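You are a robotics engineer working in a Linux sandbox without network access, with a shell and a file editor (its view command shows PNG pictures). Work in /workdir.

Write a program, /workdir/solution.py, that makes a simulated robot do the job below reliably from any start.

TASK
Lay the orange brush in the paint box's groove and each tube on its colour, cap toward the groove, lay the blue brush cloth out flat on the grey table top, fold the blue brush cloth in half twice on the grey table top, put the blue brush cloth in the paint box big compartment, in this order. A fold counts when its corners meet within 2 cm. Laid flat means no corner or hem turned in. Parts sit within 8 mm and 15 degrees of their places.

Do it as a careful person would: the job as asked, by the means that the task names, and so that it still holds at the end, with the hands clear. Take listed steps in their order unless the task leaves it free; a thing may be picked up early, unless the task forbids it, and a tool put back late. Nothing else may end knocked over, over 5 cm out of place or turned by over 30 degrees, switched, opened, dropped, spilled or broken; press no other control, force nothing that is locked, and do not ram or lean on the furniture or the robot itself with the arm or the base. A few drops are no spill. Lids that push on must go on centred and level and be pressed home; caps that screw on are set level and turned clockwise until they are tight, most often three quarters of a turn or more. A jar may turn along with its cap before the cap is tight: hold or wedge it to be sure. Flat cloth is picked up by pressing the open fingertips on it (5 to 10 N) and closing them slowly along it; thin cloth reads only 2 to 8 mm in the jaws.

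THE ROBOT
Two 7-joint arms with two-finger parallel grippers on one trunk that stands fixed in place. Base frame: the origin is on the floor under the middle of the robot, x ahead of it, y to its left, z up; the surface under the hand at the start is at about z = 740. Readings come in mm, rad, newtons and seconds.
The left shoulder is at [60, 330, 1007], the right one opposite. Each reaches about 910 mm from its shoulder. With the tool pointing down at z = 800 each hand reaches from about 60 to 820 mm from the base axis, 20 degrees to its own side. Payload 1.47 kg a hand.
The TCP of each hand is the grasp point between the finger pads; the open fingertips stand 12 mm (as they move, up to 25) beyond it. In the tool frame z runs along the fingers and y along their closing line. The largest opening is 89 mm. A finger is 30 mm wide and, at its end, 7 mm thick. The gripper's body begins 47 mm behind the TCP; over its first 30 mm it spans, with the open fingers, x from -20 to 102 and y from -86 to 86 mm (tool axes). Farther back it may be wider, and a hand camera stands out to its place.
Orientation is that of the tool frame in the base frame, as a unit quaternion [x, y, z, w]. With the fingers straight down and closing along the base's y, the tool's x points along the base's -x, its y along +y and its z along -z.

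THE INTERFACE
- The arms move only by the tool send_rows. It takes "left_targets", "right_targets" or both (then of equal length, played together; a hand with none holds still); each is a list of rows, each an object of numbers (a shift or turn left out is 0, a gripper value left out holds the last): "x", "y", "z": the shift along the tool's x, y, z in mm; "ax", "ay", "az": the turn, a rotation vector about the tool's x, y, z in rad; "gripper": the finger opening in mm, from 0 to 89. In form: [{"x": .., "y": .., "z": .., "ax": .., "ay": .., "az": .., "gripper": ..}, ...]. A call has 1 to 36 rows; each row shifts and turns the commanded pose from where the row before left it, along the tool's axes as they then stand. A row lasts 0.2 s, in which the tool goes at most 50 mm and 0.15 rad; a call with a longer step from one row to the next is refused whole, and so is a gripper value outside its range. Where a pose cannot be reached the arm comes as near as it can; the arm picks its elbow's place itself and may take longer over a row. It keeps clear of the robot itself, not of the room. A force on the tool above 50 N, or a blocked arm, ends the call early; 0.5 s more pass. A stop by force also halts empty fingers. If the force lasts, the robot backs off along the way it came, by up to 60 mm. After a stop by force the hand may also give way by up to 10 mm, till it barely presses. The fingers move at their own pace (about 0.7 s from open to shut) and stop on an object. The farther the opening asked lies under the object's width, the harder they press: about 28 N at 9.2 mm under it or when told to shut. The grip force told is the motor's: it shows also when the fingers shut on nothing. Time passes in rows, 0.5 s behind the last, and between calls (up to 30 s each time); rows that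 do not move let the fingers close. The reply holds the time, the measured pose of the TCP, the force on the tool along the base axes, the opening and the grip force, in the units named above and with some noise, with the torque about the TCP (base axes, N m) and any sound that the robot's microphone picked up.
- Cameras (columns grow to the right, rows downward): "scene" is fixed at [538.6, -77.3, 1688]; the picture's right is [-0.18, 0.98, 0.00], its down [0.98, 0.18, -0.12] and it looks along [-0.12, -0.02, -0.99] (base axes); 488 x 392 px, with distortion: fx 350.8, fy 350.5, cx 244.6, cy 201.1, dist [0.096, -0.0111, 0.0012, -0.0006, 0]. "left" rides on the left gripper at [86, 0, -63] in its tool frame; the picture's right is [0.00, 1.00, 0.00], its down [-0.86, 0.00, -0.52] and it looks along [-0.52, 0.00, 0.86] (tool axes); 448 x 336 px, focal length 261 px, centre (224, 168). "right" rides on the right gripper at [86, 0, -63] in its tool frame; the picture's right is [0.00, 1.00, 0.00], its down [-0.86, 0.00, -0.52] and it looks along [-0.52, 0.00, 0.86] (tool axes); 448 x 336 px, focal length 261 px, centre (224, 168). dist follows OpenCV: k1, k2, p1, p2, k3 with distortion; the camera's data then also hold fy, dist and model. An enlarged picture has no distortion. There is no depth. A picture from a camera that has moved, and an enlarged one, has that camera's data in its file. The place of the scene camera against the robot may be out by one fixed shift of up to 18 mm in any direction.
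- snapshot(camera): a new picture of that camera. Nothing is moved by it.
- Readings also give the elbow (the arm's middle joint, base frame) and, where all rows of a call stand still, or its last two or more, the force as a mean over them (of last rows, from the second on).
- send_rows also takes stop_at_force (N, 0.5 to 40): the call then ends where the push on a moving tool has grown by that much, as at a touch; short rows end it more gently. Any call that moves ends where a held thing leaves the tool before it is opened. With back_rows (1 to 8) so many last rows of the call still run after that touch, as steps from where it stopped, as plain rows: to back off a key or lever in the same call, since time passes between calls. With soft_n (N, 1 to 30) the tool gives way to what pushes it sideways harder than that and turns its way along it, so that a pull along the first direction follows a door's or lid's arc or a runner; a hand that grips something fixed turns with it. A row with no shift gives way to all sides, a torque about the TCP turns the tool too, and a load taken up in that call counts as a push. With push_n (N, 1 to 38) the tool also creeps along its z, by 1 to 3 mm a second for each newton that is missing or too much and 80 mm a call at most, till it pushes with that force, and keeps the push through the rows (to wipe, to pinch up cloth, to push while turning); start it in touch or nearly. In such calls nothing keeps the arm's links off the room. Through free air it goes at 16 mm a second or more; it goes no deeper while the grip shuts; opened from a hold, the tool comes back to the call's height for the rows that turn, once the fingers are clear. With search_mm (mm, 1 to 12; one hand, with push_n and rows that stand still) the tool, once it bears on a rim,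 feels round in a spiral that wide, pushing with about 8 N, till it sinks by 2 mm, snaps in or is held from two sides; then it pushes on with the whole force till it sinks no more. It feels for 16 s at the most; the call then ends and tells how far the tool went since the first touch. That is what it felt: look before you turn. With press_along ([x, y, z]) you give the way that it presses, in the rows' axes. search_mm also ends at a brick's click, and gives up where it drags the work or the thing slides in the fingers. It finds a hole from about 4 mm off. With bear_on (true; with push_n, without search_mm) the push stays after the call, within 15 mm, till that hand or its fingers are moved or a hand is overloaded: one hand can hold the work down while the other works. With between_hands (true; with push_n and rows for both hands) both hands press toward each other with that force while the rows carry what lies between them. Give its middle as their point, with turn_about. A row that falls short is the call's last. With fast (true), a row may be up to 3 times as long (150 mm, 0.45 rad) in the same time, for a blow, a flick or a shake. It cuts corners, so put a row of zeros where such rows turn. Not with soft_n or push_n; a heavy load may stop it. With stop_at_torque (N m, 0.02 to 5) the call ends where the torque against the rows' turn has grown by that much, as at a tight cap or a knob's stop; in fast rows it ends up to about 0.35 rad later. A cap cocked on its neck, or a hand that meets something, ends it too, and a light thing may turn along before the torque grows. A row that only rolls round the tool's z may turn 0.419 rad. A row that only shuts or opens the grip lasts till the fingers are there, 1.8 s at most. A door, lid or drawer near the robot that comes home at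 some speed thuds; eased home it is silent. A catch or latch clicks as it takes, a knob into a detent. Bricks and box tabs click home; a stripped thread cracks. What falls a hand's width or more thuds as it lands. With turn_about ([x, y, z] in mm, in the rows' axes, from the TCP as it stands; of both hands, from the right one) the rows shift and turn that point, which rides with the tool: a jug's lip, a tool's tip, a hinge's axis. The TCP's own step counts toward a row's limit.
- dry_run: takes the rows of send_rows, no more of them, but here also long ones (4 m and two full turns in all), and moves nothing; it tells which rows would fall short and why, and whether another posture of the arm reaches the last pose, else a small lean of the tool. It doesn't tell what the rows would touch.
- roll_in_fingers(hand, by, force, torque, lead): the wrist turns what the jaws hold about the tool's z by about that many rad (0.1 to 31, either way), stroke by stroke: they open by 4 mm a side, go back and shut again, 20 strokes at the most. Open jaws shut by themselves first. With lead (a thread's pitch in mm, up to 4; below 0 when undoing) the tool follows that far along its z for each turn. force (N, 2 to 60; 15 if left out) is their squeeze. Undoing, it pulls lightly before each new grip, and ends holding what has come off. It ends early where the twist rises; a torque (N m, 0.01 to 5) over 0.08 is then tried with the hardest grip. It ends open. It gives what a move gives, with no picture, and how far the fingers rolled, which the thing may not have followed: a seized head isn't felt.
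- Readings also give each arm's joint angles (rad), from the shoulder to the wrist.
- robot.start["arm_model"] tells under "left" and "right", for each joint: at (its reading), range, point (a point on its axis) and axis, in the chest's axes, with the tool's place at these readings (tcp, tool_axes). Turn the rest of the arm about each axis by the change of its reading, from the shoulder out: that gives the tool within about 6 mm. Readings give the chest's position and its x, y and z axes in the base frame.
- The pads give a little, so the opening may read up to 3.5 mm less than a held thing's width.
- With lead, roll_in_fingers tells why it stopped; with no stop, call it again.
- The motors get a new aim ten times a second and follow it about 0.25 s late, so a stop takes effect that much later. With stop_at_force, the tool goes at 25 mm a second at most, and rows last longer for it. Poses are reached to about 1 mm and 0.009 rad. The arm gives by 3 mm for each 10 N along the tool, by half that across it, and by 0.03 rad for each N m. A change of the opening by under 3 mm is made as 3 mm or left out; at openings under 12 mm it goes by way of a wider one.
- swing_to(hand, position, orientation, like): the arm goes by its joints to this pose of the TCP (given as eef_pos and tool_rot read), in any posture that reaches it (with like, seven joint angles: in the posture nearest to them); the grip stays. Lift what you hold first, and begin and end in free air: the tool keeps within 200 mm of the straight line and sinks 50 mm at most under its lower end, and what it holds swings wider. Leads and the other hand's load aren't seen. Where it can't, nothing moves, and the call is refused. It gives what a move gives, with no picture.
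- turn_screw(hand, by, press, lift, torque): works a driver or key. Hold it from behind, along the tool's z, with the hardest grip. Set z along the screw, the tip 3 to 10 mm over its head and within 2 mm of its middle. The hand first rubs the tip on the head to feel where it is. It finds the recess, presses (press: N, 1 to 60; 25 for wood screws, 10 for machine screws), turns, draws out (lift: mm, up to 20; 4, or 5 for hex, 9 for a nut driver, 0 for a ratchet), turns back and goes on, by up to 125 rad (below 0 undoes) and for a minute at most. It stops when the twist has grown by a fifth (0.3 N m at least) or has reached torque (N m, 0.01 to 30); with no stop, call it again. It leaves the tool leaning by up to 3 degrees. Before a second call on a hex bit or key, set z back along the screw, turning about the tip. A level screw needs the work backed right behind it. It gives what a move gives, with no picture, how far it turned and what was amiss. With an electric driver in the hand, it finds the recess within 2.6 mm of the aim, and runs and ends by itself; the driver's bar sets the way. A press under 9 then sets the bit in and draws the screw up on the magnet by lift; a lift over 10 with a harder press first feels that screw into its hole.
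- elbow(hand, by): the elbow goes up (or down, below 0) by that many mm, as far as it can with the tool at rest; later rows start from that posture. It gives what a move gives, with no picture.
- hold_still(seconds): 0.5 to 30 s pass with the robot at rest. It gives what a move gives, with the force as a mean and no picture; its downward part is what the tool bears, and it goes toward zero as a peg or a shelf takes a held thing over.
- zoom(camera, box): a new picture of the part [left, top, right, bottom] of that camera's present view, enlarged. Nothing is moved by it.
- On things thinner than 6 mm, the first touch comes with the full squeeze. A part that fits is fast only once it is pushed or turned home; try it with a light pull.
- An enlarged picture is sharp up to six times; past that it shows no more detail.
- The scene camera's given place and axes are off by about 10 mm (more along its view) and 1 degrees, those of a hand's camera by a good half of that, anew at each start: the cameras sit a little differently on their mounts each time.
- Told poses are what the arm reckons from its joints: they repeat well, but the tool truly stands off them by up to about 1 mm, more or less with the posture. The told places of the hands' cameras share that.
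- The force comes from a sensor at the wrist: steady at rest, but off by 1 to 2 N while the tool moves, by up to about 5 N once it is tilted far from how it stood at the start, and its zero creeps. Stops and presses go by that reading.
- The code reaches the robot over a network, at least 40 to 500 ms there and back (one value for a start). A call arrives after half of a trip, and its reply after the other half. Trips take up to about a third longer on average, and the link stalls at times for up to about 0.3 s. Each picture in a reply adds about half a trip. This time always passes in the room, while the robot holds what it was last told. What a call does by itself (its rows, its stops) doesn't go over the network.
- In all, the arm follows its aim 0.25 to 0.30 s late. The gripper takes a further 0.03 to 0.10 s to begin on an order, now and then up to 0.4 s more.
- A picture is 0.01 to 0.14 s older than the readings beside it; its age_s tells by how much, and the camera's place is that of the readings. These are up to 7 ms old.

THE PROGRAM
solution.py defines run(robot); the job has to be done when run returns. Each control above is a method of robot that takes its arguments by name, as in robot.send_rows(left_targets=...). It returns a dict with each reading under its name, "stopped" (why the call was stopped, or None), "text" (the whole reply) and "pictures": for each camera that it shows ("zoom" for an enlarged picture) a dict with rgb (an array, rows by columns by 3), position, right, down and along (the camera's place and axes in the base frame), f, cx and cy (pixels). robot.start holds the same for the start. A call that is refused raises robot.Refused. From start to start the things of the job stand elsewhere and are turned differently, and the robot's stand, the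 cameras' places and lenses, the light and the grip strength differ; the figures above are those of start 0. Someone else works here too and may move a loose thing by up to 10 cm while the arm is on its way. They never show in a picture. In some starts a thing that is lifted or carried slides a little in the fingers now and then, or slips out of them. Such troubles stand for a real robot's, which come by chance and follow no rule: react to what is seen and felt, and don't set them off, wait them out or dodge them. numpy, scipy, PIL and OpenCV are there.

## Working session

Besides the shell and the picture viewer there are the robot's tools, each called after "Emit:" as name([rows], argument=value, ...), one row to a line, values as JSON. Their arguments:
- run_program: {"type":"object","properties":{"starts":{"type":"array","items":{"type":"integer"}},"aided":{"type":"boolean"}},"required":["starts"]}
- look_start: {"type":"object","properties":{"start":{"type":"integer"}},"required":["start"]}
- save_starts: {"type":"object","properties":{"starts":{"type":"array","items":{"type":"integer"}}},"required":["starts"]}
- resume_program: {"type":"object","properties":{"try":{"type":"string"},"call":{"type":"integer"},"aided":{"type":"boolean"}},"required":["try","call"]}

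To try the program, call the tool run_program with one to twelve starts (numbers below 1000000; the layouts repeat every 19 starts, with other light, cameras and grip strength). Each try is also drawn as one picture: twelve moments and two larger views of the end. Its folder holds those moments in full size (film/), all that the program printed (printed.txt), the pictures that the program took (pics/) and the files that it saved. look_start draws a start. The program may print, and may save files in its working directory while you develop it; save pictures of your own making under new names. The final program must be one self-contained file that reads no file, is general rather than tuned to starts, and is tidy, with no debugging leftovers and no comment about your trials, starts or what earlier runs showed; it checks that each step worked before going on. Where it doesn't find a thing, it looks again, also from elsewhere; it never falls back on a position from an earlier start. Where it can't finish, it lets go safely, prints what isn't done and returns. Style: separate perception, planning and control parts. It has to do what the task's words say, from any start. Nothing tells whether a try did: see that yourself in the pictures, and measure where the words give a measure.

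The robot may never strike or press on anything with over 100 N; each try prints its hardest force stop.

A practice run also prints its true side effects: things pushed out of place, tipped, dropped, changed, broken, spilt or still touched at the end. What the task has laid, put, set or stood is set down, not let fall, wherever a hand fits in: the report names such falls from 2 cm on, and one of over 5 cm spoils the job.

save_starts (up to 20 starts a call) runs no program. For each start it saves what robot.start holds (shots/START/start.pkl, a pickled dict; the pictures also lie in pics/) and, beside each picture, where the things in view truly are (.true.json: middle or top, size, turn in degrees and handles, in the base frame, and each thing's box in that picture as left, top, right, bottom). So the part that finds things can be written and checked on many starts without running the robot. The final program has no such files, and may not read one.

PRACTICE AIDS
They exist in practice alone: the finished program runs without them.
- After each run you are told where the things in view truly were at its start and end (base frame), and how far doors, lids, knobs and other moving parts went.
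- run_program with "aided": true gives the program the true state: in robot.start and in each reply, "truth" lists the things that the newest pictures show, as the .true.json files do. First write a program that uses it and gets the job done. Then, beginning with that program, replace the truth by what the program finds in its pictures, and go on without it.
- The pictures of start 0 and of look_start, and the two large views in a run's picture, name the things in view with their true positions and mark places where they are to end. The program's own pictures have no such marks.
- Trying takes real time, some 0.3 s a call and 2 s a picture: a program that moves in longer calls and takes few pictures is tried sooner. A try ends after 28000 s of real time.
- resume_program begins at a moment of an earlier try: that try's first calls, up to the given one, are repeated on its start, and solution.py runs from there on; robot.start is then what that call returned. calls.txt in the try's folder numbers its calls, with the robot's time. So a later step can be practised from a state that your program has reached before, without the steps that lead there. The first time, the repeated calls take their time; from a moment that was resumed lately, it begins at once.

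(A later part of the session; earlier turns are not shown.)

```bash
cd /workdir && wc -l src/* && cat src/a_head.py src/g_control.py
```

```text
  128 src/a_head.py
  183 src/b_view.py
  156 src/c_box.py
   78 src/d_parts.py
  129 src/e_cloth.py
  465 src/f_plan.py
  218 src/g_control.py
  288 src/h_job.py
 1645 total
"""Pack a paint box: brush and tubes to their places, then the cloth laid flat, folded twice and put in.

The file has five parts: the models of the things, perception, planning, control, and the job that ties them.
Lengths are in mm, angles in rad, and places in the robot's base frame unless a frame is named.
"""
import math
from collections import Counter
from contextlib import suppress
from functools import cached_property, partial
from typing import NamedTuple

import cv2
import numpy as np
from scipy import ndimage, optimize
from scipy.spatial.transform import Rotation

PI = math.pi

# ======================================================================================================================
# Models
# ======================================================================================================================

TABLE_Z = 740.0

# The robot.
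HANDS = ("left", "right")
SIDE = {"left": 1, "right": -1}
SHOULDER = {"left": np.array([60.0, 330.0, 1007.0]), "right": np.array([60.0, -330.0, 1007.0])}
CAMERA_IN_TOOL = np.array([86.0, 0.0, -63.0])
CAMERA_LEAN = math.atan2(0.52, 0.86)
OPEN = 89.0

# The paint box. Its frame has u pointing from the tube slots to the big compartment, and v to the left of that.
BOX_HALF = np.array([178.0, 135.0])
BOX_WALL = 6.0
FLOOR_Z = TABLE_Z + 6.0
RIB_Z = FLOOR_Z + 8.0
RIM_Z = TABLE_Z + 26.0
STRIP_U = (-52.5, -25.5)
GROOVE_U = -39.0
SLOT_U = -113.0
SLOT_V = (np.arange(6) - 2.5) * 43.5
DIVIDER_V = (np.arange(5) - 2.0) * 43.5
LABEL_U = -83.5
LABEL_AREA = 43.0 * 24.0
COMPARTMENT_U = 74.0
COMPARTMENT_HALF = np.array([98.0, 129.0])

# A tube's frame has its first axis toward the cap; the brush's has it toward the bristles.
BRUSH = "brush"
BRIGHT_COLOURS = ("red", "blue", "green", "yellow")
COLOURS = BRIGHT_COLOURS + ("black", "white")
TUBE_HALF = 53.0
TUBE_Z = FLOOR_Z + 8.0
BRUSH_HALF = 103.5
BRUSH_Z = FLOOR_Z + 6.0
CLOTH_SIDES = (363.0, 303.0)


def tube_half_width(s):
    return np.interp(s, (-53, -47, 30, 34, 38, 39, 53), (17.5, 17.5, 12.8, 12.5, 10.0, 9.0, 9.0))


def brush_half_width(s):
    return np.interp(s, (-103.5, -60, 0, 50, 103.5), (2.5, 5.0, 6.5, 5.5, 6.5))


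def unit(v):
    v = np.asarray(v, float)
    return v / (np.linalg.norm(v) + 1e-12)


def heading(angle):
    return np.array([math.cos(angle), math.sin(angle)])


def angle_of(v):
    return math.atan2(v[1], v[0])


def left_of(v):
    return np.array([-v[1], v[0]])


def wrap(angle, period=2 * PI):
    return (angle + period / 2) % period - period / 2


def distance(a, b):
    return float(np.linalg.norm(np.asarray(a) - np.asarray(b)))


def at(xy, z):
    """Points of the plane, lifted to a height."""
    xy = np.asarray(xy, float)[..., :2]
    return np.concatenate([xy, np.broadcast_to(z, xy.shape[:-1])[..., None]], -1)


def grid(first, second):
    return np.stack(np.meshgrid(first, second, indexing="ij"), -1).reshape(-1, 2).astype(float)


class Place:
    """Where a thing lies: its middle and the heading of its first axis."""

    def __init__(self, xy, yaw):
        self.xy = np.array(xy, float)
        self.yaw = float(yaw)

    @property
    def axes(self):
        return np.array([heading(self.yaw), heading(self.yaw + PI / 2)])

    def to_base(self, points):
        out = np.array(points, float)
        out[..., :2] = out[..., :2] @ self.axes + self.xy
        return out

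    def to_own(self, points):
        return (np.asarray(points, float)[..., :2] - self.xy) @ self.axes.T

    def moved(self, along, across, turn=0.0):
        return Place(self.to_base((along, across)), self.yaw + turn)

    def near(self, other, mm, rad, period=2 * PI):
        return distance(self.xy, other.xy) <= mm and abs(wrap(self.yaw - other.yaw, period)) <= rad


# ======================================================================================================================
# Control
# ======================================================================================================================

class Unfinished(Exception):
    """A step cannot be done."""


class Arms:
    """Drives the two hands by poses in the base frame."""

    def __init__(self, robot):
        self.robot = robot
        self.reading = robot.start
        self.aims = {hand: self.pose(hand) for hand in HANDS}

    def pose(self, hand):
        axes = Rotation.from_quat(self.reading[f"{hand}_tool_rot"]).as_matrix()
        p = np.array(self.reading[f"{hand}_eef_pos"], float)
        lean = unit(axes[:2, 2]) * math.acos(min(1.0, -axes[2, 2]))
        yaw = angle_of((lean_matrix(lean).T @ axes)[:, 1]) - PI / 2
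        wrist = wrist_middle(hand, p) + SIDE[hand] * self.reading[f"{hand}_joint angles"][6]
        return Pose(p, wrist + wrap(yaw - wrist), lean)

    def opening(self, hand):
        return self.reading[f"{hand}_opening"]

    @staticmethod
    def rows(poses):
        """The steps from each pose to the next, in the tool's axes."""
        rows = []
        for a, b in zip(poses, poses[1:]):
            step = np.r_[a.axes.T @ (b.p - a.p), Rotation.from_matrix(a.axes.T @ b.axes).as_rotvec()]
            rows.append(dict(zip(("x", "y", "z", "ax", "ay", "az"), step.tolist())))
            if b.opening is not None:
                rows[-1]["gripper"] = float(b.opening)
        return rows

    def play(self, paths, **options):
        """Plays a row for each step of each hand's path. True if nothing stopped them and none fell short."""
        count = max(len(path) for path in paths.values()) - 1
        size = math.ceil(count / math.ceil(count / 36))
        compared = slice(2 if "push_n" in options else 3)
        for first in range(0, count, size):
            parts = {hand: path[first:first + size + 1] for hand, path in paths.items()}
            self.reading = self.robot.send_rows(**{f"{hand}_targets": self.rows(part) for hand, part in parts.items()},
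                                                **options)
            done = not self.reading["stopped"] and all(
                distance(self.pose(hand).p[compared], part[-1].p[compared]) < 8 for hand, part in parts.items())
            if not done:
                break
        for hand, path in paths.items():
            pose, end = self.pose(hand), path[-1]
            there = done and not options and distance(pose.p, end.p) < 2.5 and abs(pose.axes - end.axes).max() < 0.02
            self.aims[hand] = end.raised(0.0) if there else pose
        return done

    def move(self, ways, step=45.0, **options):
        """Takes the hands through their poses together, by at most step mm a row."""
        paths = {hand: [self.aims[hand]] for hand in ways}
        for stage in zip(*ways.values()):
            legs = [(paths[hand], paths[hand][-1], pose) for hand, pose in zip(ways, stage)]
            count = max(max(distance(a.p, b.p) / step, (abs(b.yaw - a.yaw) + distance(a.lean, b.lean)) / 0.14)
                        for _, a, b in legs)
            count = max(1, math.ceil(count - 1e-6))
            for path, a, b in legs:
                path += [a.toward(b, (k + 1) / count) for k in range(count)]
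        return self.play(paths, **options)

    def go(self, hand, *poses, step=45.0, **options):
        return self.move({hand: poses}, step, **options)

    def grip(self, hands, openings, **options):
        return self.play({hand: [self.aims[hand]] + [self.aims[hand].raised(0.0, o) for o in openings]
                          for hand in hands}, **options)

    def is_at(self, hand, goal, mm):
        pose = self.pose(hand)
        return distance(pose.p, goal.p) < mm and abs(pose.axes - goal.axes).max() < 0.015 * mm

    def is_wound(self, hand, twist):
        """Whether the shoulder is near its end, or the upper arm twisted by more than so much."""
        joints = self.reading[f"{hand}_joint angles"]
        return abs(joints[0]) > 2.2 or abs(joints[2]) > twist

    def rise(self, hand):
        """Up to the travelling height, and outward first if the arm is cramped. True if the hand is well clear then."""
        for out in (0, 60):
            here = self.aims[hand]
            xy = here.p[:2] + out * unit(here.p[:2] - SHOULDER[hand][:2])
            self.go(hand, Pose(at(xy, here.p[2] + out / 2), here.yaw, here.lean),
                    air_pose(hand, xy, max(here.p[2], TRAVEL_Z), here.yaw))
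            if self.aims[hand].p[2] > TRAVEL_Z - 60:
                return True
        return False

    def unwind(self, hand, goal):
        """Changes the arm's posture high over the table, and comes down to the goal."""
        if not self.rise(hand):
            return
        above = air_pose(hand, goal.p[:2], TRAVEL_Z, goal.yaw) if goal.p[2] < TRAVEL_Z else goal
        with suppress(self.robot.Refused):
            self.reading = self.robot.swing_to(hand=hand, position=above.p.tolist(), like=easy_posture(hand, above),
                                               orientation=Rotation.from_matrix(above.axes).as_quat().tolist())
        self.aims[hand] = self.pose(hand)
        self.go(hand, goal)

    def route(self, hand, goal):
        """The way to a goal above all that lies on the table."""
        here = self.aims[hand]
        up = air_pose(hand, here.p[:2], HOVER_Z, here.yaw) if here.p[2] < HOVER_Z - 10 else here
        return [up, goal.at_height(max(goal.p[2], HOVER_Z), goal.opening), goal]

    def travel(self, goals, twist=PI):
        """Takes the hands to their goals. True if they got there."""
        for _ in range(2):
            self.move({hand: self.route(hand, goal) for hand, goal in goals.items()})
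            if all(self.is_at(hand, goal, 2.5) for hand, goal in goals.items()):
                break
        for hand, goal in goals.items():
            if self.is_wound(hand, twist) or not self.is_at(hand, goal, 6):
                self.unwind(hand, goal)
        return all(self.is_at(hand, goal, 6) for hand, goal in goals.items())

    def hover(self, goals, twist=PI):
        """Takes the hands to where their work begins, after an idle one has made way."""
        self.rest(*(hand for hand in HANDS if hand not in goals))
        if not self.travel(goals, twist):
            self.rest(*goals)
            if not self.travel(goals, twist):
                raise Unfinished("the hands cannot get there")

    def rest(self, *hands):
        goals = {hand: rest_pose(hand, self.aims[hand].yaw) for hand in hands}
        goals = {hand: goal for hand, goal in goals.items() if distance(goal.p, self.aims[hand].p) > 10}
        if goals:
            self.travel(goals)

    def set_down(self, hands):
        """Lowers what the hands still hold, where they are, and lets go of it."""
        for hand in hands:
            if self.reading[f"{hand}_finger_force"] > 5 and self.opening(hand) > 1.2:
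                self.go(hand, self.aims[hand].at_height(TABLE_Z + 35), step=5, stop_at_force=4)
                self.let_go(hand, min(self.opening(hand) + 12, OPEN))

    def clear(self):
        self.set_down(HANDS)
        self.rest(*HANDS)

    # ---- The brush and the tubes ----

    def take(self, hand, plan, aside=0.0):
        """From above a part: down round it, grip and lift. True if it is in the fingers."""
        pose = Pose(plan.take.p + aside * plan.take.axes[:, 1], plan.take.yaw, plan.take.lean)
        self.go(hand, pose.raised(45, plan.opening), pose.at_height(max(pose.p[2] + 16, RIM_Z + 30)), step=20)
        if not self.go(hand, pose, step=4, stop_at_force=4) and self.pose(hand).p[2] > pose.p[2] + plan.slack:
            self.go(hand, pose.raised(45), step=20)
            return False
        self.grip([hand], [plan.width, plan.width - 9.5, plan.width - 9.5])
        if not self.holds(hand, plan):
            self.let_go(hand, plan.opening)
            return False
        return self.go(hand, plan.way[0], step=12) and self.holds(hand, plan)

    def holds(self, hand, plan):
        return plan.width - 6.5 < self.opening(hand) < plan.width + 9

    def lay(self, hand, plan):
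        """Carries the part to its place and sets it down; if the way is barred, it is set down there."""
        arrived = self.go(hand, *plan.way[1:], step=30)
        if self.holds(hand, plan):
            self.go(hand, plan.lay if arrived else self.aims[hand].at_height(plan.lay.p[2]), step=5, stop_at_force=5)
        self.let_go(hand, max(self.opening(hand), plan.width) + 4.5)

    def let_go(self, hand, opening):
        self.grip([hand], [opening, opening])
        self.go(hand, self.aims[hand].raised(45), step=15)

    def slide(self, tracks, yaws, step, top=TABLE_Z, force=5):
        """From above the tracks' starts: presses the shut fingers on what lies there and draws it along them."""
        def touching(hand, xy, dz):
            return tip_pose(hand, xy, top + dz, yaws[hand], 0.0, opening=0.0)

        self.move({hand: [touching(hand, track[0], 35)] for hand, track in tracks.items()}, 25)
        self.move({hand: [touching(hand, track[0], 4)] for hand, track in tracks.items()}, 12)
        self.grip(tracks, [0] * 4, push_n=force)
        dz = {hand: self.aims[hand].p[2] - touching(hand, track[0], 0).p[2] for hand, track in tracks.items()}
        self.move({hand: [touching(hand, xy, dz[hand]) for xy in track[1:]] for hand, track in tracks.items()}, step,
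                  push_n=force)
        self.move({hand: [air_pose(hand, self.aims[hand].p[:2], HOVER_Z, yaws[hand])] for hand in tracks}, 30)

    # ---- The cloth ----

    def pinch(self, pinches, harder):
        """From above the cloth: presses on it, shuts slowly and lifts a little. True if every hand has its layers."""
        force = max(pinch.force for pinch in pinches.values()) + harder
        self.move({hand: [pinch.pose(pinch.opening, 35)] for hand, pinch in pinches.items()}, 25)
        self.move({hand: [pinch.pose(pinch.opening, 4)] for hand, pinch in pinches.items()}, 12)
        self.grip(pinches, [None] * 5, push_n=force)
        self.play({hand: pinch.closing() for hand, pinch in pinches.items()}, push_n=force)
        self.move({hand: [self.aims[hand].raised(15)] for hand in pinches}, 8)
        if self.has_cloth(pinches):
            return True
        self.move({hand: [self.aims[hand].raised(-8)] for hand in pinches}, 8)
        self.move({hand: pinch.undoing() for hand, pinch in pinches.items()}, 12)
        return False

    def has_cloth(self, pinches):
        return all(pinch.reads[0] < self.opening(hand) < pinch.reads[1] for hand, pinch in pinches.items())

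    def handle(self, work):
        """With the cloth in hand: brings it to its place and lets go."""
        self.move({hand: handling.way for hand, handling in work.items()}, 14)
        if all(self.is_at(hand, handling.way[-1], 40) for hand, handling in work.items()):
            self.move({hand: handling.out for hand, handling in work.items()}, 12)
        self.set_down(work)
```

```bash
cd /workdir && cat src/f_plan.py
```

```text
# ======================================================================================================================
# Planning
# ======================================================================================================================

HOVER_Z = TABLE_Z + 125.0
TRAVEL_Z = TABLE_Z + 260.0


def lean_matrix(lean):
    return Rotation.from_rotvec([lean[1], -lean[0], 0.0]).as_matrix()


class Pose:
    """A pose of the TCP. The yaw is the heading of the tool's -x with the fingers down, counted on through full turns
    as the wrist does; the lean is the way and angle by which the fingers point off the vertical."""

    def __init__(self, p, yaw, lean=(0.0, 0.0), opening=None):
        self.p = np.array(p, float)
        self.yaw = float(yaw)
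        self.lean = np.array(lean, float)
        self.opening = opening

    @property
    def axes(self):
        c, s = heading(self.yaw)
        return lean_matrix(self.lean) @ np.array([[-c, -s, 0.0], [-s, c, 0.0], [0.0, 0.0, -1.0]])

    def at_height(self, z, opening=None):
        return Pose(at(self.p, z), self.yaw, self.lean, opening)

    def raised(self, dz, opening=None):
        return self.at_height(self.p[2] + dz, opening)

    def toward(self, other, share):
        return Pose(self.p + (other.p - self.p) * share, self.yaw + (other.yaw - self.yaw) * share,
                    self.lean + (other.lean - self.lean) * share, other.opening)


def finger_length(opening):
    """How far the fingertips stand beyond the TCP; they swing on links, and reach farthest when nearly shut."""
    return math.sqrt(55.0 ** 2 - (opening / 2 - 9) ** 2) - 30.04


def wrist_middle(hand, xy):
    """The yaw in the middle of the wrist's range, which is a little under a full turn wide."""
    return angle_of(np.asarray(xy)[:2] - SHOULDER[hand][:2]) + SIDE[hand] * PI


def wrist_yaw(hand, xy, yaw):
    middle = wrist_middle(hand, xy)
    return middle + wrap(yaw - middle)


def reach_lean(hand, p):
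    """The least outward lean of the fingers with which the arm reaches a point."""
    out = np.asarray(p)[:2] - SHOULDER[hand][:2]
    for lean in np.arange(0.0, 1.0, 0.02):
        c, s = heading(lean)
        if math.hypot(np.linalg.norm(out) - 247 * s - 76 * c, p[2] + 247 * c - 76 * s - SHOULDER[hand][2]) < 638:
            break
    return unit(out) * lean


def air_pose(hand, xy, z, yaw, opening=None):
    return Pose(at(xy, z), yaw, reach_lean(hand, at(xy, z)), opening)


def tip_pose(hand, xy, z, yaw, span, lean=(0.0, 0.0), opening=None):
    """The pose that has the middle of the fingertips, span apart, over xy and their lowest edge at z."""
    pose = Pose((0, 0, 0), yaw, reach_lean(hand, at(xy, z + 24)) + lean, opening)
    axes = pose.axes
    pose.p = at(xy, z + abs(axes[2, 0]) * 15 + abs(axes[2, 1]) * (span / 2 + 7)) - axes[:, 2] * finger_length(span)
    return pose


def camera_pose(hand, xy, height, yaw=PI, lean=CAMERA_LEAN):
    """The pose that has the hand's camera that high over a point; at the full lean it looks straight down."""
    pose = Pose((0, 0, 0), wrist_yaw(hand, xy, yaw), -heading(yaw) * lean, OPEN)
    pose.p = at(xy, TABLE_Z + height) - pose.axes @ CAMERA_IN_TOOL
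    return pose


def easy_posture(hand, pose):
    """Joint angles with the elbow over the line from the shoulder to the hand, far from the joints' ends."""
    azimuth = angle_of(pose.p[:2] - SHOULDER[hand][:2])
    return [-SIDE[hand] * azimuth, 0.3, 0.0, 1.6, 0.0, 1.4, SIDE[hand] * (pose.yaw - wrist_middle(hand, pose.p))]


def rest_pose(hand, yaw=None):
    """Out of the other hand's way and of the cameras' view."""
    xy = SHOULDER[hand][:2] + (270, 230 * SIDE[hand])
    middle = wrist_middle(hand, xy)
    return Pose(at(xy, TRAVEL_Z), middle if yaw is None else np.clip(yaw, middle - 2.6, middle + 2.6), opening=OPEN)


def calibration_poses(hand, box):
    """Views of the labels from different heights and sides, after the one from straight above."""
    def over(u, v, height, turn, lean):
        return camera_pose(hand, box.to_base((u, v)), height, box.yaw + turn, lean)

    if hand == "left":
        return [over(-75, -60, 240, PI / 2, 0.25), over(-20, 0, 190, PI, 0.0), over(-75, 60, 240, -PI / 2, 0.25)]
    return [over(-75, 40, 240, -PI / 2, 0.25)]


# ---- The brush and the tubes ----

def part_goal(name, place, box, slots):
    if name == BRUSH:
        return box.moved(GROOVE_U, 0, PI / 2 if wrap(place.yaw - box.yaw) > 0 else -PI / 2)
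    return box.moved(SLOT_U, SLOT_V[slots[name]])


def sits_at(name, place, goal, mm, rad):
    return place.near(goal, mm, rad, PI if name == BRUSH else 2 * PI)


def half_length(name):
    return BRUSH_HALF if name == BRUSH else TUBE_HALF


def part_section(name, along):
    """The height of the axis, the half width and the half height along a part that lies on the box's floor."""
    if name == BRUSH:
        return BRUSH_Z, brush_half_width(along), brush_half_width(along)
    return TUBE_Z + 0.13 * along, tube_half_width(along), np.interp(along, (-47, 0, 34, 40), (1, 8, 12.5, 9))


def part_points(name, place):
    """Points under the middle of a part."""
    along = np.arange(4 - half_length(name), half_length(name) - 4, 2.0)
    return place.to_base(np.vstack([np.c_[along, share * part_section(name, along)[1]]
                                    for share in np.linspace(-0.7, 0.7, 5)]))


def part_faces(name, place, points):
    """For points of the plane: where along a part they lie, and the heights of its two sides (NaN beside it)."""
    along, across = place.to_own(points).T
    axis, width, height = part_section(name, along)
    depth = np.where((abs(along) < half_length(name)) & (abs(across) < width), height, np.nan)
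    depth *= np.sqrt(np.maximum(1 - (across / width) ** 2, 0))
    return along, np.maximum(axis - depth, FLOOR_Z), axis + depth


def box_height(box, points):
    """The height of the box's top surface, or of the table, at points of the plane."""
    u, v = box.to_own(points).T
    out = np.maximum(abs(u) - BOX_HALF[0], abs(v) - BOX_HALF[1])
    rib = (abs(u[:, None] - STRIP_U).min(1) < 1.5) | ((u < STRIP_U[0]) & (abs(v[:, None] - DIVIDER_V).min(1) < 1.5))
    return np.select([out > 0, out > -BOX_WALL, rib], [TABLE_Z, RIM_Z, RIB_Z], FLOOR_Z)


class Layout:
    """The box and the parts in and round it, as a height map. Of two parts that overlap, the later one is on top."""

    def __init__(self, box, parts):
        self.box = box
        self.parts = {}
        self.rises = {}
        for name, place in parts.items():
            self.rises[name] = self._resting_rise(name, place)
            self.parts[name] = place

    def _resting_rise(self, name, place):
        """How far above the box's floor a part rests on what is under it, as a function of the place along it."""
        points = part_points(name, place)
        along, under, _ = part_faces(name, place, points)
        slopes = np.linspace(-0.4, 0.4, 81)
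        middles = (self.height(points) - under - slopes[:, None] * along).max(1)
        best = np.argmin(middles + 5 * abs(slopes))
        return np.poly1d([slopes[best], middles[best]])

    def top(self, name, points):
        along, _, upper = part_faces(name, self.parts[name], points)
        return np.nan_to_num(upper + self.rises[name](along), nan=TABLE_Z)

    def height(self, points, without=None):
        return np.max([box_height(self.box, points)]
                      + [self.top(name, points) for name in self.parts if name != without], 0)

    def is_free(self, name, place):
        """Whether no other part takes up that place."""
        points = part_points(name, place)
        return np.mean(self.height(points, name) > box_height(self.box, points)) < 0.03

    def is_covered(self, name):
        points = part_points(name, self.parts[name])
        return any(np.mean(self.top(other, points) > self.top(name, points) + 5) > 0.03 for other in self.parts)

    def lowest_tips(self, name, grip, opening, margin):
        """How low the fingertips can go and shut at a grip. A finger is 7 mm thick at its end, and 13 from 8 mm up."""
        lowest = []
        for thickness, above in ((7.0, 0.0), (13.0, 8.0)):
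            across = np.linspace(0.3 * opening, opening / 2 + thickness + margin, 12)
            points = grip.to_base(grid(np.linspace(-15 - margin, 15 + margin, 17), np.r_[across, -across]))
            lowest.append(self.height(points, name).max() + 1.5 - above)
        return max(lowest)


class Hold(NamedTuple):
    """Where the fingers' middle stands along a part and where they touch it, how far below its axis their tips go, and
    by how much they may stay higher than that."""
    along: float
    touch: float
    depth: float
    slack: float


BRUSH_HOLDS = [Hold(along, math.copysign(max(abs(along) - 15, 0), along), 2.5, 2.0)
               for along in (0, 15, -15, 30, -30, 50, -50)]
TUBE_HOLDS = [Hold(along, along - 15, 2.0, 1.5) for along in (16, 8, 24, 0)] + [Hold(55, 46, 5.0, 3.5)]

# How much wider than the part the fingers open, and how far off its axis they stand. The brush rolls out of their way.
BRUSH_FITS = grid((7, 5), np.arange(-6, 6.1, 1.0))
TUBE_FITS = [(play, share * play) for play, share in grid((12, 8, 5), (0.0, -0.25, 0.25, -0.45, 0.45))]


class Transfer(NamedTuple):
    """How a part is taken, carried and laid down. A touch may stop the fingers up to slack above the taking pose."""
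    take: Pose
    slack: float
    opening: float
    width: float
    way: list
    lay: Pose


def plan_transfer(hand, name, layout, goal, misses, crowding):
    """The best way to bring a part to its goal, or None where the fingers have no room. After misses they try another
    hold, and deeper. With some crowding (mm) they may come down on the flanks of other things and wedge them aside."""
    place, rise = layout.parts[name], layout.rises[name]
    holds, fits = (BRUSH_HOLDS, BRUSH_FITS) if name == BRUSH else (TUBE_HOLDS, TUBE_FITS)
    liked = (0, 0, 50, -50) if name == BRUSH else (16, 55)
    options = []
    for hold in holds:
        axis, half_width, _ = part_section(name, hold.touch)
        width, above = 2 * float(half_width), rise(hold.touch)
        deep = axis + above - hold.depth
        lay_cost, spot, lay_tips = min(lay_options(name, layout, goal, hold.along, width), key=lambda option: option[0])
        for play, shift in fits:
            grip = place.moved(hold.along, shift)
            lack = layout.lowest_tips(name, grip, width + play, 1.5) - deep
            if lack <= hold.slack + crowding and wrist_yaws(hand, grip, spot):
                tips = deep + np.clip(lack, -np.clip(above, 0, min(5 + 3 * misses, 12)), hold.slack)
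                cost = (0.15 * abs(hold.along - liked[misses % len(liked)]) - 0.5 * play + 0.4 * abs(shift)
                        + max(lack, 0) + lay_cost)
                options.append((cost, grip, tips, spot, max(lay_tips, tips - above + 1.0), play, width,
                                deep + hold.slack))
    if not options:
        return None
    _, grip, tips, spot, lay_tips, play, width, highest = min(options, key=lambda option: option[0])
    yaws = wrist_yaws(hand, grip, spot)
    take = air_pose(hand, grip.xy, tips + finger_length(width), yaws[0])
    lay = air_pose(hand, spot.xy, lay_tips + finger_length(width), yaws[1])
    lift = max(32.0 - rise([-half_length(name), half_length(name)]).min(), 12.0)
    way = carrying_way(hand, layout.box, take, lay, max(take.p[2] + lift, RIM_Z + 4 + finger_length(width)))
    return Transfer(take, max(highest - tips, 1.5) + crowding, width + play, width, way, lay)


def carrying_way(hand, box, take, lay, z):
    """Low, and well inside the walls while the hand turns, so that a part that slips falls neither far nor out."""
    u, v = box.to_own(take.toward(lay, 0.6).p)
    clear_v = BOX_HALF[1] - 70 * min(abs(lay.yaw - take.yaw), 1.0)
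    turned = air_pose(hand, box.to_base((u, np.clip(v, -clear_v, clear_v))), z, take.toward(lay, 0.8).yaw)
    return [take.at_height(z), turned, lay.at_height(z)]


def wrist_yaws(hand, grip, spot):
    """The yaws for taking and laying a part, both within the wrist's range, or None."""
    for flip in (PI, 0.0):
        yaws = [wrist_yaw(hand, place.xy, place.yaw + flip) for place in (grip, spot)]
        if all(abs(yaw - wrist_middle(hand, place.xy)) < PI - 0.2 for yaw, place in zip(yaws, (grip, spot))):
            return yaws
    return None


def lay_options(name, layout, goal, along, width):
    """(cost, place of the grip, fingertip height): by a wall a tube is turned a little to make room for a finger."""
    for aside in (0.0,) if name == BRUSH else (0.0, 5.0, -5.0):
        spot = goal.moved(along, aside, aside / (TUBE_HALF + along) if aside else 0.0)
        tips = max(RIB_Z + 1.5, layout.lowest_tips(name, spot, width + 4, 0.3))
        yield 0.7 * abs(aside) + 0.5 * (tips - RIB_Z), spot, tips


def plan_nudge(name, layout, goal):
    """For a part in its own groove or slot but not far enough along: (fingertip track, its height), or
    None."""
    place, rise = layout.parts[name], layout.rises[name](16.0)
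    along, across = goal.to_own(place.xy)
    if not (3 < abs(along) < 30 and abs(across) < 7 and rise < 5 and sits_at(name, place, goal, 31, 0.15)):
        return None
    axis, _, height = part_section(name, 16.0)
    return [place.to_base((16, 0)), place.to_base((16, 0)) - along * goal.axes[0]], axis + height + rise


# ---- The cloth ----

SPINE_X = 418.0


def covers_box(cloth, box, margin=10.0):
    return bool(np.any(np.all(abs(box.to_own(cloth.rim)) < BOX_HALF + margin, axis=1)))


def tracks_off_box(cloth, box):
    """For each hand, where it presses on the cloth beyond the box and where it slides to, to draw the cloth off."""
    own = box.to_own(cloth.corners)
    aside = np.clip(cloth.centre[1] - 60, -100, 90) - cloth.centre[1]
    tracks = {}
    for hand, near, far in (("left", NEAR_LEFT, FAR_LEFT), ("right", NEAR_RIGHT, FAR_RIGHT)):
        hem = own[far] - own[near]
        press = (own[near] + hem * max(BOX_HALF[0] + 69 - own[near][0], 25) / hem[0]
                 - SIDE[hand] * 45 * left_of(unit(hem)))
        tracks[hand] = list(box.to_base([press, press + (max(BOX_HALF[0] + 52 - own[near][0], 0), aside)]))
    return tracks


def folding_place(box):
    """The middle of the flat cloth's near hem: to the right of the box, where both hands reach all of the cloth."""
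    y = box.to_base(BOX_HALF * [(1, -1), (-1, -1)])[:, 1].min() - 43 - CLOTH_SIDES[1] / 2
    return np.array([260.0 if y < -230 else 280.0, y])


def bezier(points, count):
    points, order = np.array(points, float), len(points) - 1
    return [sum(math.comb(order, i) * t ** i * (1 - t) ** (order - i) * points[i] for i in range(order + 1))
            for t in np.linspace(0, 1, count)]


def tracks_to_spread(cloth, goal):
    """For each hand, a track from a near corner: round the box, then toward the robot, which draws the cloth flat."""
    left, right = cloth.inside(NEAR_LEFT, 22, 20), cloth.inside(NEAR_RIGHT, 20, 22)
    start, end = (left + right) / 2, goal + (20, 0)
    bend = (start[0], end[1] - np.clip(start[1] - end[1], -10, 10))
    middles = bezier([start, bend, bend, (max(start[0] - 60, end[0]), end[1])], 5) + [end]
    spans = np.linspace(distance(left, right) / 2, CLOTH_SIDES[1] / 2 - 22.5, len(middles))
    angles = np.linspace(angle_of(left - right), PI / 2, len(middles))
    return {hand: [m + SIDE[hand] * s * heading(a) for m, s, a in zip(middles, spans, angles)] for hand in HANDS}


def tracks_to_smooth(cloth):
    """For each hand, a track from a far corner, away from the robot and out to the cloth's full width."""
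    left, right = cloth.inside(FAR_LEFT, 22, 25), cloth.inside(FAR_RIGHT, 25, 22)
    end, span = (left + right) / 2 + (80, 0), np.array([0, CLOTH_SIDES[1] / 2 - 25])
    return {"left": [left, end + span], "right": [right, end - span]}


def pat(hand, xy, yaw):
    """The shut fingers come down on a pucker of the cloth, and go up again."""
    return [tip_pose(hand, xy, TABLE_Z + up, yaw, 0, opening=0) for up in (55, 55, 50, 14, 6, 2, 2, 8, 100)]


class Pinch(NamedTuple):
    """How a hand takes up flat cloth: where, along which line and from what opening its fingers shut, and between what
    limits they read when they have all the layers evenly. Set on the cloth, two fingers raise a ridge of its top layer
    alone. At an edge, the outer finger stands on the table and pushes all layers against the inner one."""
    hand: str
    held: np.ndarray
    inward: np.ndarray
    yaw: float
    opening: float
    at_edge: bool
    force: float
    reads: tuple

    def middle(self, opening):
        return self.held - self.at_edge * self.inward * (max(opening, 6.0) / 2 - 3.0)

    def pose(self, opening, dz=0.0):
        lean = self.at_edge * self.inward * math.asin(2.0 / (max(opening, 24.0) + 7))
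        return tip_pose(self.hand, self.middle(opening), TABLE_Z + 3 + dz, self.yaw, self.opening, lean, opening)

    def closing(self):
        poses = [self.pose(opening) for opening in np.r_[np.linspace(self.opening, 0, 9), 0, 0]]
        return [pose.at_height(poses[0].p[2], pose.opening) for pose in poses]

    def undoing(self):
        poses = [self.pose(opening, up) for opening, up in ((20, 6), (35, 6), (self.opening, 8), (self.opening, 60))]
        return poses + pat(self.hand, self.middle(0.8 * self.opening), self.yaw)


def jaw_yaw(line, near):
    """The yaw, nearest to a given one, at which the fingers shut along a line."""
    return near + wrap(angle_of(line) - PI / 2 - near, PI)


class Handling(NamedTuple):
    """One hand's work on the cloth: the pinch, the way with the cloth in hand, and the way out as the fingers open."""
    pinch: Pinch
    way: list
    out: list


# The opening fingers go on over a pinched edge that is laid down, and leave it flat: (ahead, up, lean, opening).
WAY_OUT = ((3, 0, 1, 14), (10, 1, 1, 30), (22, 6, 0.8, 45), (38, 25, 0.4, 45), (38, 100, 0, 45))


def first_fold(cloth):
    """The hands lift the cloth by the middles of its long hems till it hangs doubled, and lay it down toward the robot.
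    The pinch is wide, since a short stretch of the cloth is too stiff to rise in a clean ridge."""
    opening = 64.0
    ahead = unit(cloth.side(FAR_LEFT) - cloth.side(NEAR_RIGHT))
    hang = (CLOTH_SIDES[0] - opening) / 2 + 6
    run = 1.5 * hang

    def handling(hand, middle):
        held = middle + 24 * unit(cloth.centre - middle)
        goal = held + (SPINE_X - cloth.centre[0], 0)
        pinch = Pinch(hand, held, ahead, jaw_yaw(ahead, SIDE[hand] * 1.5 * PI), opening, at_edge=False, force=7,
                      reads=(1.8, OPEN))

        def pose(on, up, lean=0.0, opening=None):
            return tip_pose(hand, goal + on * ahead, TABLE_Z + up, pinch.yaw, opening or 6, -0.4 * lean * ahead,
                            opening)

        way = [tip_pose(hand, held, TABLE_Z + 0.6 * hang, pinch.yaw, 6), pose(-run - 30, hang + 25), pose(-run, hang),
               pose(-0.45 * run, 0.45 * hang, 0.5), pose(-18, 14, 1), pose(0, 8, 1)]
        return Handling(pinch, way, [pose(on, 8 + up, lean, opening) for on, up, lean, opening in WAY_OUT])

    return {"left": handling("left", cloth.middle(FAR_LEFT)), "right": handling("right", cloth.middle(NEAR_RIGHT))}


def second_fold(cloth):
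    """One hand takes both layers of the left hem in the middle, turns them over and lays them on the right hem.
    It turns a little on the way, since the stiffer folded edge takes up more length in the bend."""
    bite = 52.0
    inward = unit(cloth.side(NEAR_LEFT) - cloth.side(FAR_RIGHT))
    start = cloth.inside(FAR_LEFT, 90, 0) + (bite - 3) * inward
    end = cloth.inside(FAR_RIGHT, 0, 90) - (bite - 4) * inward
    pinch = Pinch("right", start, inward, jaw_yaw(inward, -PI), opening=bite + 11, at_edge=True, force=9,
                  reads=(3.0, 9.0))

    def pose(xy, up, share, opening=None):
        return tip_pose("right", xy, TABLE_Z + 10 + up, pinch.yaw + 0.12 * share, opening or 6, -0.75 * share * inward,
                        opening)

    arc = ((0.12, 38), (0.3, 77), (0.5, 90), (0.75, 58), (0.9, 22), (1, 0))
    out = ((3.5, 0, 1, 14), (14, 0.5, 0.8, 35), (26, 1, 0.6, 53), (47, 3, 0.4, 53), (67, 28, 0.2, 53), (47, 90, 0, 53))
    return {"right": Handling(pinch, [pose(start + share * (end - start), up, share) for share, up in arc],
                              [pose(end + on * inward, up, share, opening) for on, up, share, opening in out])}


def carry_to_box(cloth, box):
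    """The folded cloth is taken by the corner where its folds cross, which ties all layers together. It is drawn low
    over the box's wall, since they would fan out if it hung, and at last along its diagonal, which sets it straight."""
    bite = 65.0
    corner, tip = cloth.corners[NEAR_LEFT], cloth.corners[FAR_RIGHT]
    inward = unit(tip - corner)
    held = corner + (bite - 3) * inward
    lying = Place(cloth.centre, angle_of(cloth.side(NEAR_RIGHT) - cloth.side(FAR_LEFT)))
    (u0, v0), (u1, v1) = box.to_own(held), lying.to_own(held) + (COMPARTMENT_U + 6, 5)
    turn = wrap(box.yaw - lying.yaw)
    hand = min(HANDS, key=lambda hand: max(distance(p, SHOULDER[hand][:2]) for p in (held, box.to_base((u1, v1)))))
    yaw = jaw_yaw(inward, wrist_middle(hand, box.to_base((u0, v0 / 2))))
    pinch = Pinch(hand, held, inward, yaw, opening=bite + 8, at_edge=True, force=12, reads=(3.2, OPEN))

    def pose(u, v, up, twist, lean=0.0, opening=None, on=0.0):
        back = heading(angle_of(inward) + turn + twist)
        return tip_pose(hand, box.to_base((u, v)) - on * back, TABLE_Z + up, yaw + turn + twist, opening or 8,
                        0.2 * lean * back, opening)

    way = [pose(u0, v0 + 40, 52, -turn), pose(COMPARTMENT_U, -190, 52, -0.3),
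           pose(COMPARTMENT_U + 40, v1 - 120, 52, -0.3), pose(u1 + 17, v1 - 15, 47, 0.12), pose(u1, v1, 18, 0.12, 1)]
    out = [pose(u1, v1, 18 + up, 0.12, lean, opening, on) for on, up, lean, opening in WAY_OUT]
    return {hand: Handling(pinch, way, out)}
```

```bash
cd /workdir && cat src/h_job.py
```

```text
# ======================================================================================================================
# The job
# ======================================================================================================================

WORK_AREA = ((560.0, 0.0), 450.0)
TOLERANCE = (8.0, math.radians(15))
PUSHING_YAWS = {"left": PI, "right": 0.4 - PI}
PULLING_YAWS = {"left": 1.5 * PI - 0.5, "right": -0.5 * PI}


class Job:
    def __init__(self, robot):
        self.arms = Arms(robot)
        self.eyes = Eyes(robot)
        self.box = None
        self.slots = None
        self.parts = {}
        self.lifted_at = Counter()
        self.misses = Counter()
        self.cloth = None

    # ---- Looking ----

    def look_down(self, hand, xy, height):
        self.arms.rest(*(other for other in HANDS if other != hand))
        self.arms.travel({hand: camera_pose(hand, np.clip(xy, (380, -550), (680, 550)), height)})
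        return self.eyes.look(hand)

    def look_round(self):
        self.arms.rest(*HANDS)
        return self.eyes.look("scene")

    def search_box(self):
        """A rough place of the box, from the scene camera or else from a hand over one place after another."""
        view = self.look_round()
        box = find_box(view, *WORK_AREA, turns(4))
        if box:
            self.eyes.balanced(view, box)
        for hand, y in (("left", 150), ("left", 350), ("right", -50), ("right", -250)):
            box = box or find_box(self.look_down(hand, (400, y), 520), (450, y), 220, turns(4))
        if not box:
            raise Unfinished("the paint box is not to be seen")
        return box

    def approach_box(self, hand, guess):
        """A view of the box from straight above and its rough place in that view, or None."""
        for offset, height in (((-40, 0), 430), ((-25, 20), 400), ((-55, -25), 480)):
            view = self.look_down(hand, guess.to_base(offset), height)
            box = find_box(view, guess.xy, 140, turns(2, guess.yaw, 0.3))
            if box and distance(box.xy, guess.xy) < 50:
                return self.eyes.balanced(view, box), box
            guess = box or guess
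        return None

    def survey(self):
        """Finds the box, reads its labels, and learns from it how the hands' cameras sit on their mounts."""
        for _ in range(3):
            guess, views, guesses, slots = self.search_box(), [], [], None
            for hand in HANDS[::-1]:
                found = self.approach_box(hand, guess)
                if not found:
                    break
                view, guess = found
                slots = slots or read_labels(view, guess)
                views.append(view)
                for pose in calibration_poses(hand, guess):
                    self.arms.travel({hand: pose})
                    views.append(self.eyes.look(hand))
                guesses += [guess] * (len(views) - len(guesses))
            if found and slots:
                box, mounts, misfit = calibrate(views, guesses, slots)
                if misfit < 1.6:
                    self.box, self.slots = box, slots
                    self.eyes.mounts.update(mounts)
                    return
        raise Unfinished("the paint box is not plain to see")

    def see_box(self, offset=(-25, 0), height=425):
        """Follows the box, wherever it may have been moved, and gives a view of it from straight above."""
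        for attempt in range(4):
            view = self.look_down("left", self.box.to_base(offset), height + 25 * attempt)
            box = fit_box(view, self.box)
            if not box:
                rough = find_box(view, self.box.xy, 140, turns(2, self.box.yaw, 0.6))
                box = rough and fit_box(view, rough)
                self.box = box or rough or (self.search_box() if attempt else self.box)
            if box and distance(view.position[:2], box.to_base(offset)) < 60:
                self.box = box
                return view
        raise Unfinished("the paint box is not plain to see")

    def see_layout(self):
        """The box and the parts; one that is missing or doubtful is looked for from two more places."""
        self.parts, scores = {}, dict.fromkeys(COLOURS + (BRUSH,), 0.0)
        for offset, height in (((-25, 0), 425), ((20, 30), 470), ((-70, -20), 400)):
            view = self.see_box(offset, height)
            for name in [name for name, score in scores.items() if score < SURE_SCORE]:
                others = [place for other, place in self.parts.items() if BRUSH not in (name, other) and other != name]
                score, place = find_part(view, name, self.box.xy, 230, others)
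                if score > scores[name]:
                    scores[name], self.parts[name] = score, place
            if min(scores.values()) >= SURE_SCORE:
                break
        return Layout(self.box, dict(sorted(self.parts.items(), key=lambda part: self.lifted_at[part[0]])))

    def see_cloth(self, hand, xy):
        """Finds the cloth from straight above: first at xy, then where some of it shows."""
        for attempt in range(3):
            view = self.look_down(hand, xy, 520 + 30 * attempt)
            cloth = find_cloth(view, xy, 400)
            if cloth and (cloth.whole or attempt):
                self.cloth = cloth
                return cloth
            cloth = cloth or find_cloth(self.look_round(), WORK_AREA[0], 700)
            xy = cloth.centre if cloth else xy + (0, -200)
        raise Unfinished("the cloth is not to be seen")

    def reach_cloth(self, hand, plan):
        """Brings the hands over the cloth by plan(cloth) -> (work, poses), and plans anew if it has been moved."""
        settled = False
        for _ in range(4):
            cloth = self.cloth
            work, poses = plan(cloth)
            self.arms.hover(poses, twist=0.9)
            raised = 3 if cloth.is_flat() and not covers_box(cloth, self.box) else 20
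            if settled or all(cloth.still_there(self.eyes.look(looking), raised) for looking in poses):
                return work
            settled = distance(self.see_cloth(hand, cloth.centre).centre, cloth.centre) < 8
        raise Unfinished("the cloth does not keep still")

    # ---- The brush and the tubes ----

    def uncover(self):
        """Slides the cloth off the box, where it hides the brush."""
        self.see_cloth("left", self.box.to_base((200, -20)))
        for _ in range(3):
            if not covers_box(self.cloth, self.box):
                return
            self.slide_cloth("left", lambda cloth: tracks_off_box(cloth, self.box), PUSHING_YAWS, 12)
            self.see_cloth("left", self.cloth.centre + (90, -70))
        if covers_box(self.cloth, self.box):
            raise Unfinished("the cloth stays on the box")

    def goals(self):
        return {name: part_goal(name, place, self.box, self.slots) for name, place in self.parts.items()}

    def misplaced(self, mm, rad):
        """The parts that are not seen at their places: the brush first, then the tubes from the walls inward."""
        goals = self.goals()
        order = [BRUSH] + sorted(COLOURS, key=lambda colour: -abs(SLOT_V[self.slots[colour]]))
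        return [name for name in order
                if name not in goals or not sits_at(name, self.parts[name], goals[name], mm, rad)]

    def transfer(self, name, layout, crowding=0.0):
        """One try at carrying a part to its place. False if the fingers have no room at it."""
        goal, misses = self.goals()[name], self.misses[name]
        plan = plan_transfer("left", name, layout, goal, misses, crowding)
        if not plan:
            return False
        self.arms.hover({"left": plan.take.at_height(HOVER_Z + 5, OPEN)})
        finer = confirm_part(self.eyes.look("left"), name, self.parts[name])
        if finer:
            layout.parts[name] = finer
            plan = plan_transfer("left", name, layout, goal, misses, crowding) or plan
        self.misses[name] += 1
        if (finer or misses) and self.arms.take("left", plan, (0.0, 1.5, -1.5)[misses % 3]):
            self.arms.lay("left", plan)
            self.lifted_at[name], self.misses[name] = self.arms.reading["time_s"], 0
        return True

    def nudge(self, name, layout):
        """One try at drawing a part along its groove or slot. False if it does not lie there."""
        goal = self.goals()[name]
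        plan = plan_nudge(name, layout, goal)
        if not plan:
            return False
        track, top = plan
        yaw = jaw_yaw(goal.axes[0], wrist_middle("left", goal.xy))
        self.arms.hover({"left": air_pose("left", track[0], HOVER_Z, yaw, 0)})
        self.arms.slide({"left": track}, {"left": yaw}, 3, top, 3)
        return True

    def stow_parts(self):
        """Looks, and does the safest thing that helps, till all parts are at their places."""
        attempts = Counter()
        while True:
            layout, goals = self.see_layout(), self.goals()
            todo = [name for name in self.misplaced(6.0, 0.17) if name in goals and attempts[name] < 10
                    and layout.is_free(name, goals[name]) and not layout.is_covered(name)]
            todo.sort(key=lambda name: self.misses[name] // 2)
            ways = (self.transfer, self.nudge, partial(self.transfer, crowding=8.0))
            tried = next((name for way in ways for name in todo if way(name, layout)), None)
            if not tried:
                break
            attempts[tried] += 1
        if self.misplaced(*TOLERANCE):
            raise Unfinished("not at its place: " + ", ".join(self.misplaced(*TOLERANCE)))

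    # ---- The cloth ----

    def slide_cloth(self, looking_hand, plan_tracks, yaws, step):
        def plan(cloth):
            tracks = plan_tracks(cloth)
            return tracks, {hand: air_pose(hand, tracks[hand][0], HOVER_Z, yaws[hand], OPEN) for hand in HANDS}

        self.arms.slide(self.reach_cloth(looking_hand, plan), yaws, step)

    def spread(self):
        goal = folding_place(self.box)
        self.slide_cloth("left", partial(tracks_to_spread, goal=goal), PULLING_YAWS, 20)
        self.see_cloth("right", goal + (180, 0))

    def smooth(self):
        """Draws the cloth away and back again till it lies flat."""
        for _ in range(3):
            if self.cloth.is_flat():
                return
            self.slide_cloth("right", tracks_to_smooth, PUSHING_YAWS, 15)
            self.see_cloth("right", self.cloth.centre + (80, 0))
            self.spread()
        if not self.cloth.is_flat():
            raise Unfinished("the cloth does not lie flat")

    def lay_flat(self):
        self.see_cloth("left", self.cloth.centre)
        self.spread()
        self.smooth()

    def handle_cloth(self, plan_work, from_flat=False):
        """Does plan_work(cloth) -> {hand: handling}; a pinch that fails is tried again, and harder."""
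        def plan(cloth):
            work = plan_work(cloth)
            return work, {hand: w.pinch.pose(w.pinch.opening).at_height(HOVER_Z, OPEN) for hand, w in work.items()}

        for harder in range(4):
            if from_flat:
                self.smooth()
            work = self.reach_cloth("right", plan)
            if self.arms.pinch({hand: w.pinch for hand, w in work.items()}, harder):
                return self.arms.handle(work)
            self.see_cloth("right", self.cloth.centre)
        raise Unfinished("the fingers get no hold of the cloth")

    def fold(self, plan_work, folds, shift):
        """Makes one more fold, which shifts the cloth's middle by about so much; again if it has stayed as it was."""
        for _ in range(3):
            self.handle_cloth(plan_work, from_flat=folds == 1)
            if self.see_cloth("right", self.cloth.centre + shift).measures(folds):
                return
            if not self.cloth.measures(folds - 1):
                break
        raise Unfinished("the fold has not come out true")

    def put_in_box(self):
        for _ in range(3):
            self.see_box()
            self.handle_cloth(lambda cloth: carry_to_box(cloth, self.box))
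            self.see_layout()
            if covers_box(self.see_cloth("left", self.box.to_base((COMPARTMENT_U, 0))), self.box):
                break
        if not (self.cloth.lies_in(self.box) and self.cloth.measures(2, 35)):
            raise Unfinished("the cloth does not lie folded in the compartment")

    def check_parts(self):
        if self.misplaced(*TOLERANCE):
            self.stow_parts()


def run(robot):
    """Does the steps in their order. Whatever stops them, the hands let go and what is left undone is named."""
    job = Job(robot)
    steps = [("finding the paint box", job.survey),
             ("drawing the cloth off the box", job.uncover),
             ("laying the brush and the tubes in their places", job.stow_parts),
             ("laying the cloth flat", job.lay_flat),
             ("folding the cloth in half", partial(job.fold, first_fold, 1, (30, 0))),
             ("folding it in half again", partial(job.fold, second_fold, 2, (0, -70))),
             ("putting the cloth in the big compartment", job.put_in_box),
             ("making sure that the brush and the tubes are still in their places", job.check_parts)]
    for done, (_, step) in enumerate(steps):
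        try:
            step()
        except Exception as trouble:
            print(f"Stopped: {trouble}. Not done: {'; '.join(name for name, _ in steps[done:])}.")
            break
    else:
        print("Done.")
    job.arms.clear()
```

```bash
cd /workdir && cat dev/pp.py && ls runs | grep 065 && for d in runs/065*; do echo $d $(grep "RES [a-g][0-9]" $d/log.txt | awk '{ if ($7<-8 || $8<-8 || $10>8 || $11>8) printf "%s(%s,%s,%s) ", $2,$7,$8,$10 }'); done; python dev/pp.py 065 20
```

```text
import sys,glob,cv2,numpy as np
rows={}
for d in sorted(glob.glob(f'runs/{sys.argv[1]}_*')):
    for f in sorted(glob.glob(d+'/peek_*.png')):
        t=f.split('peek_')[1][:-4]; im=cv2.resize(cv2.imread(f)[:125,20:180],(112,88)); cv2.putText(im,d[-2:]+t,(2,10),0,0.35,(255,0,255),1); rows.setdefault(t[0],[]).append((t[-1],im))
n=int(sys.argv[2]) if len(sys.argv)>2 else 16
out=[]
for k,r in sorted(rows.items()):
    ims=[i for h in 'lr' for hh,i in r if hh==h]
    while len(ims)%n: ims.append(ims[0]*0)
    out+=[np.hstack(ims[i:i+n]) for i in range(0,len(ims),n)]
cv2.imwrite('v/a.png',np.vstack(out))
065_start304
065_start315
065_start316
065_start322
065_start328
065_start343
065_start344
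065_start347
065_start348
065_start360
runs/065_start304
runs/065_start315
runs/065_start316 d00(-6,-5,18) e01(-15,-4,17) f09(-28,0,20)
runs/065_start322
runs/065_start328
runs/065_start343 d00(-4,-1,11) f09(-14,-3,18)
runs/065_start344
runs/065_start347
runs/065_start348 c03(5,-19,-2) d04(6,-21,-1) f06(7,-25,-4) c10(4,-28,-6) d11(6,-20,-3)
runs/065_start360
```

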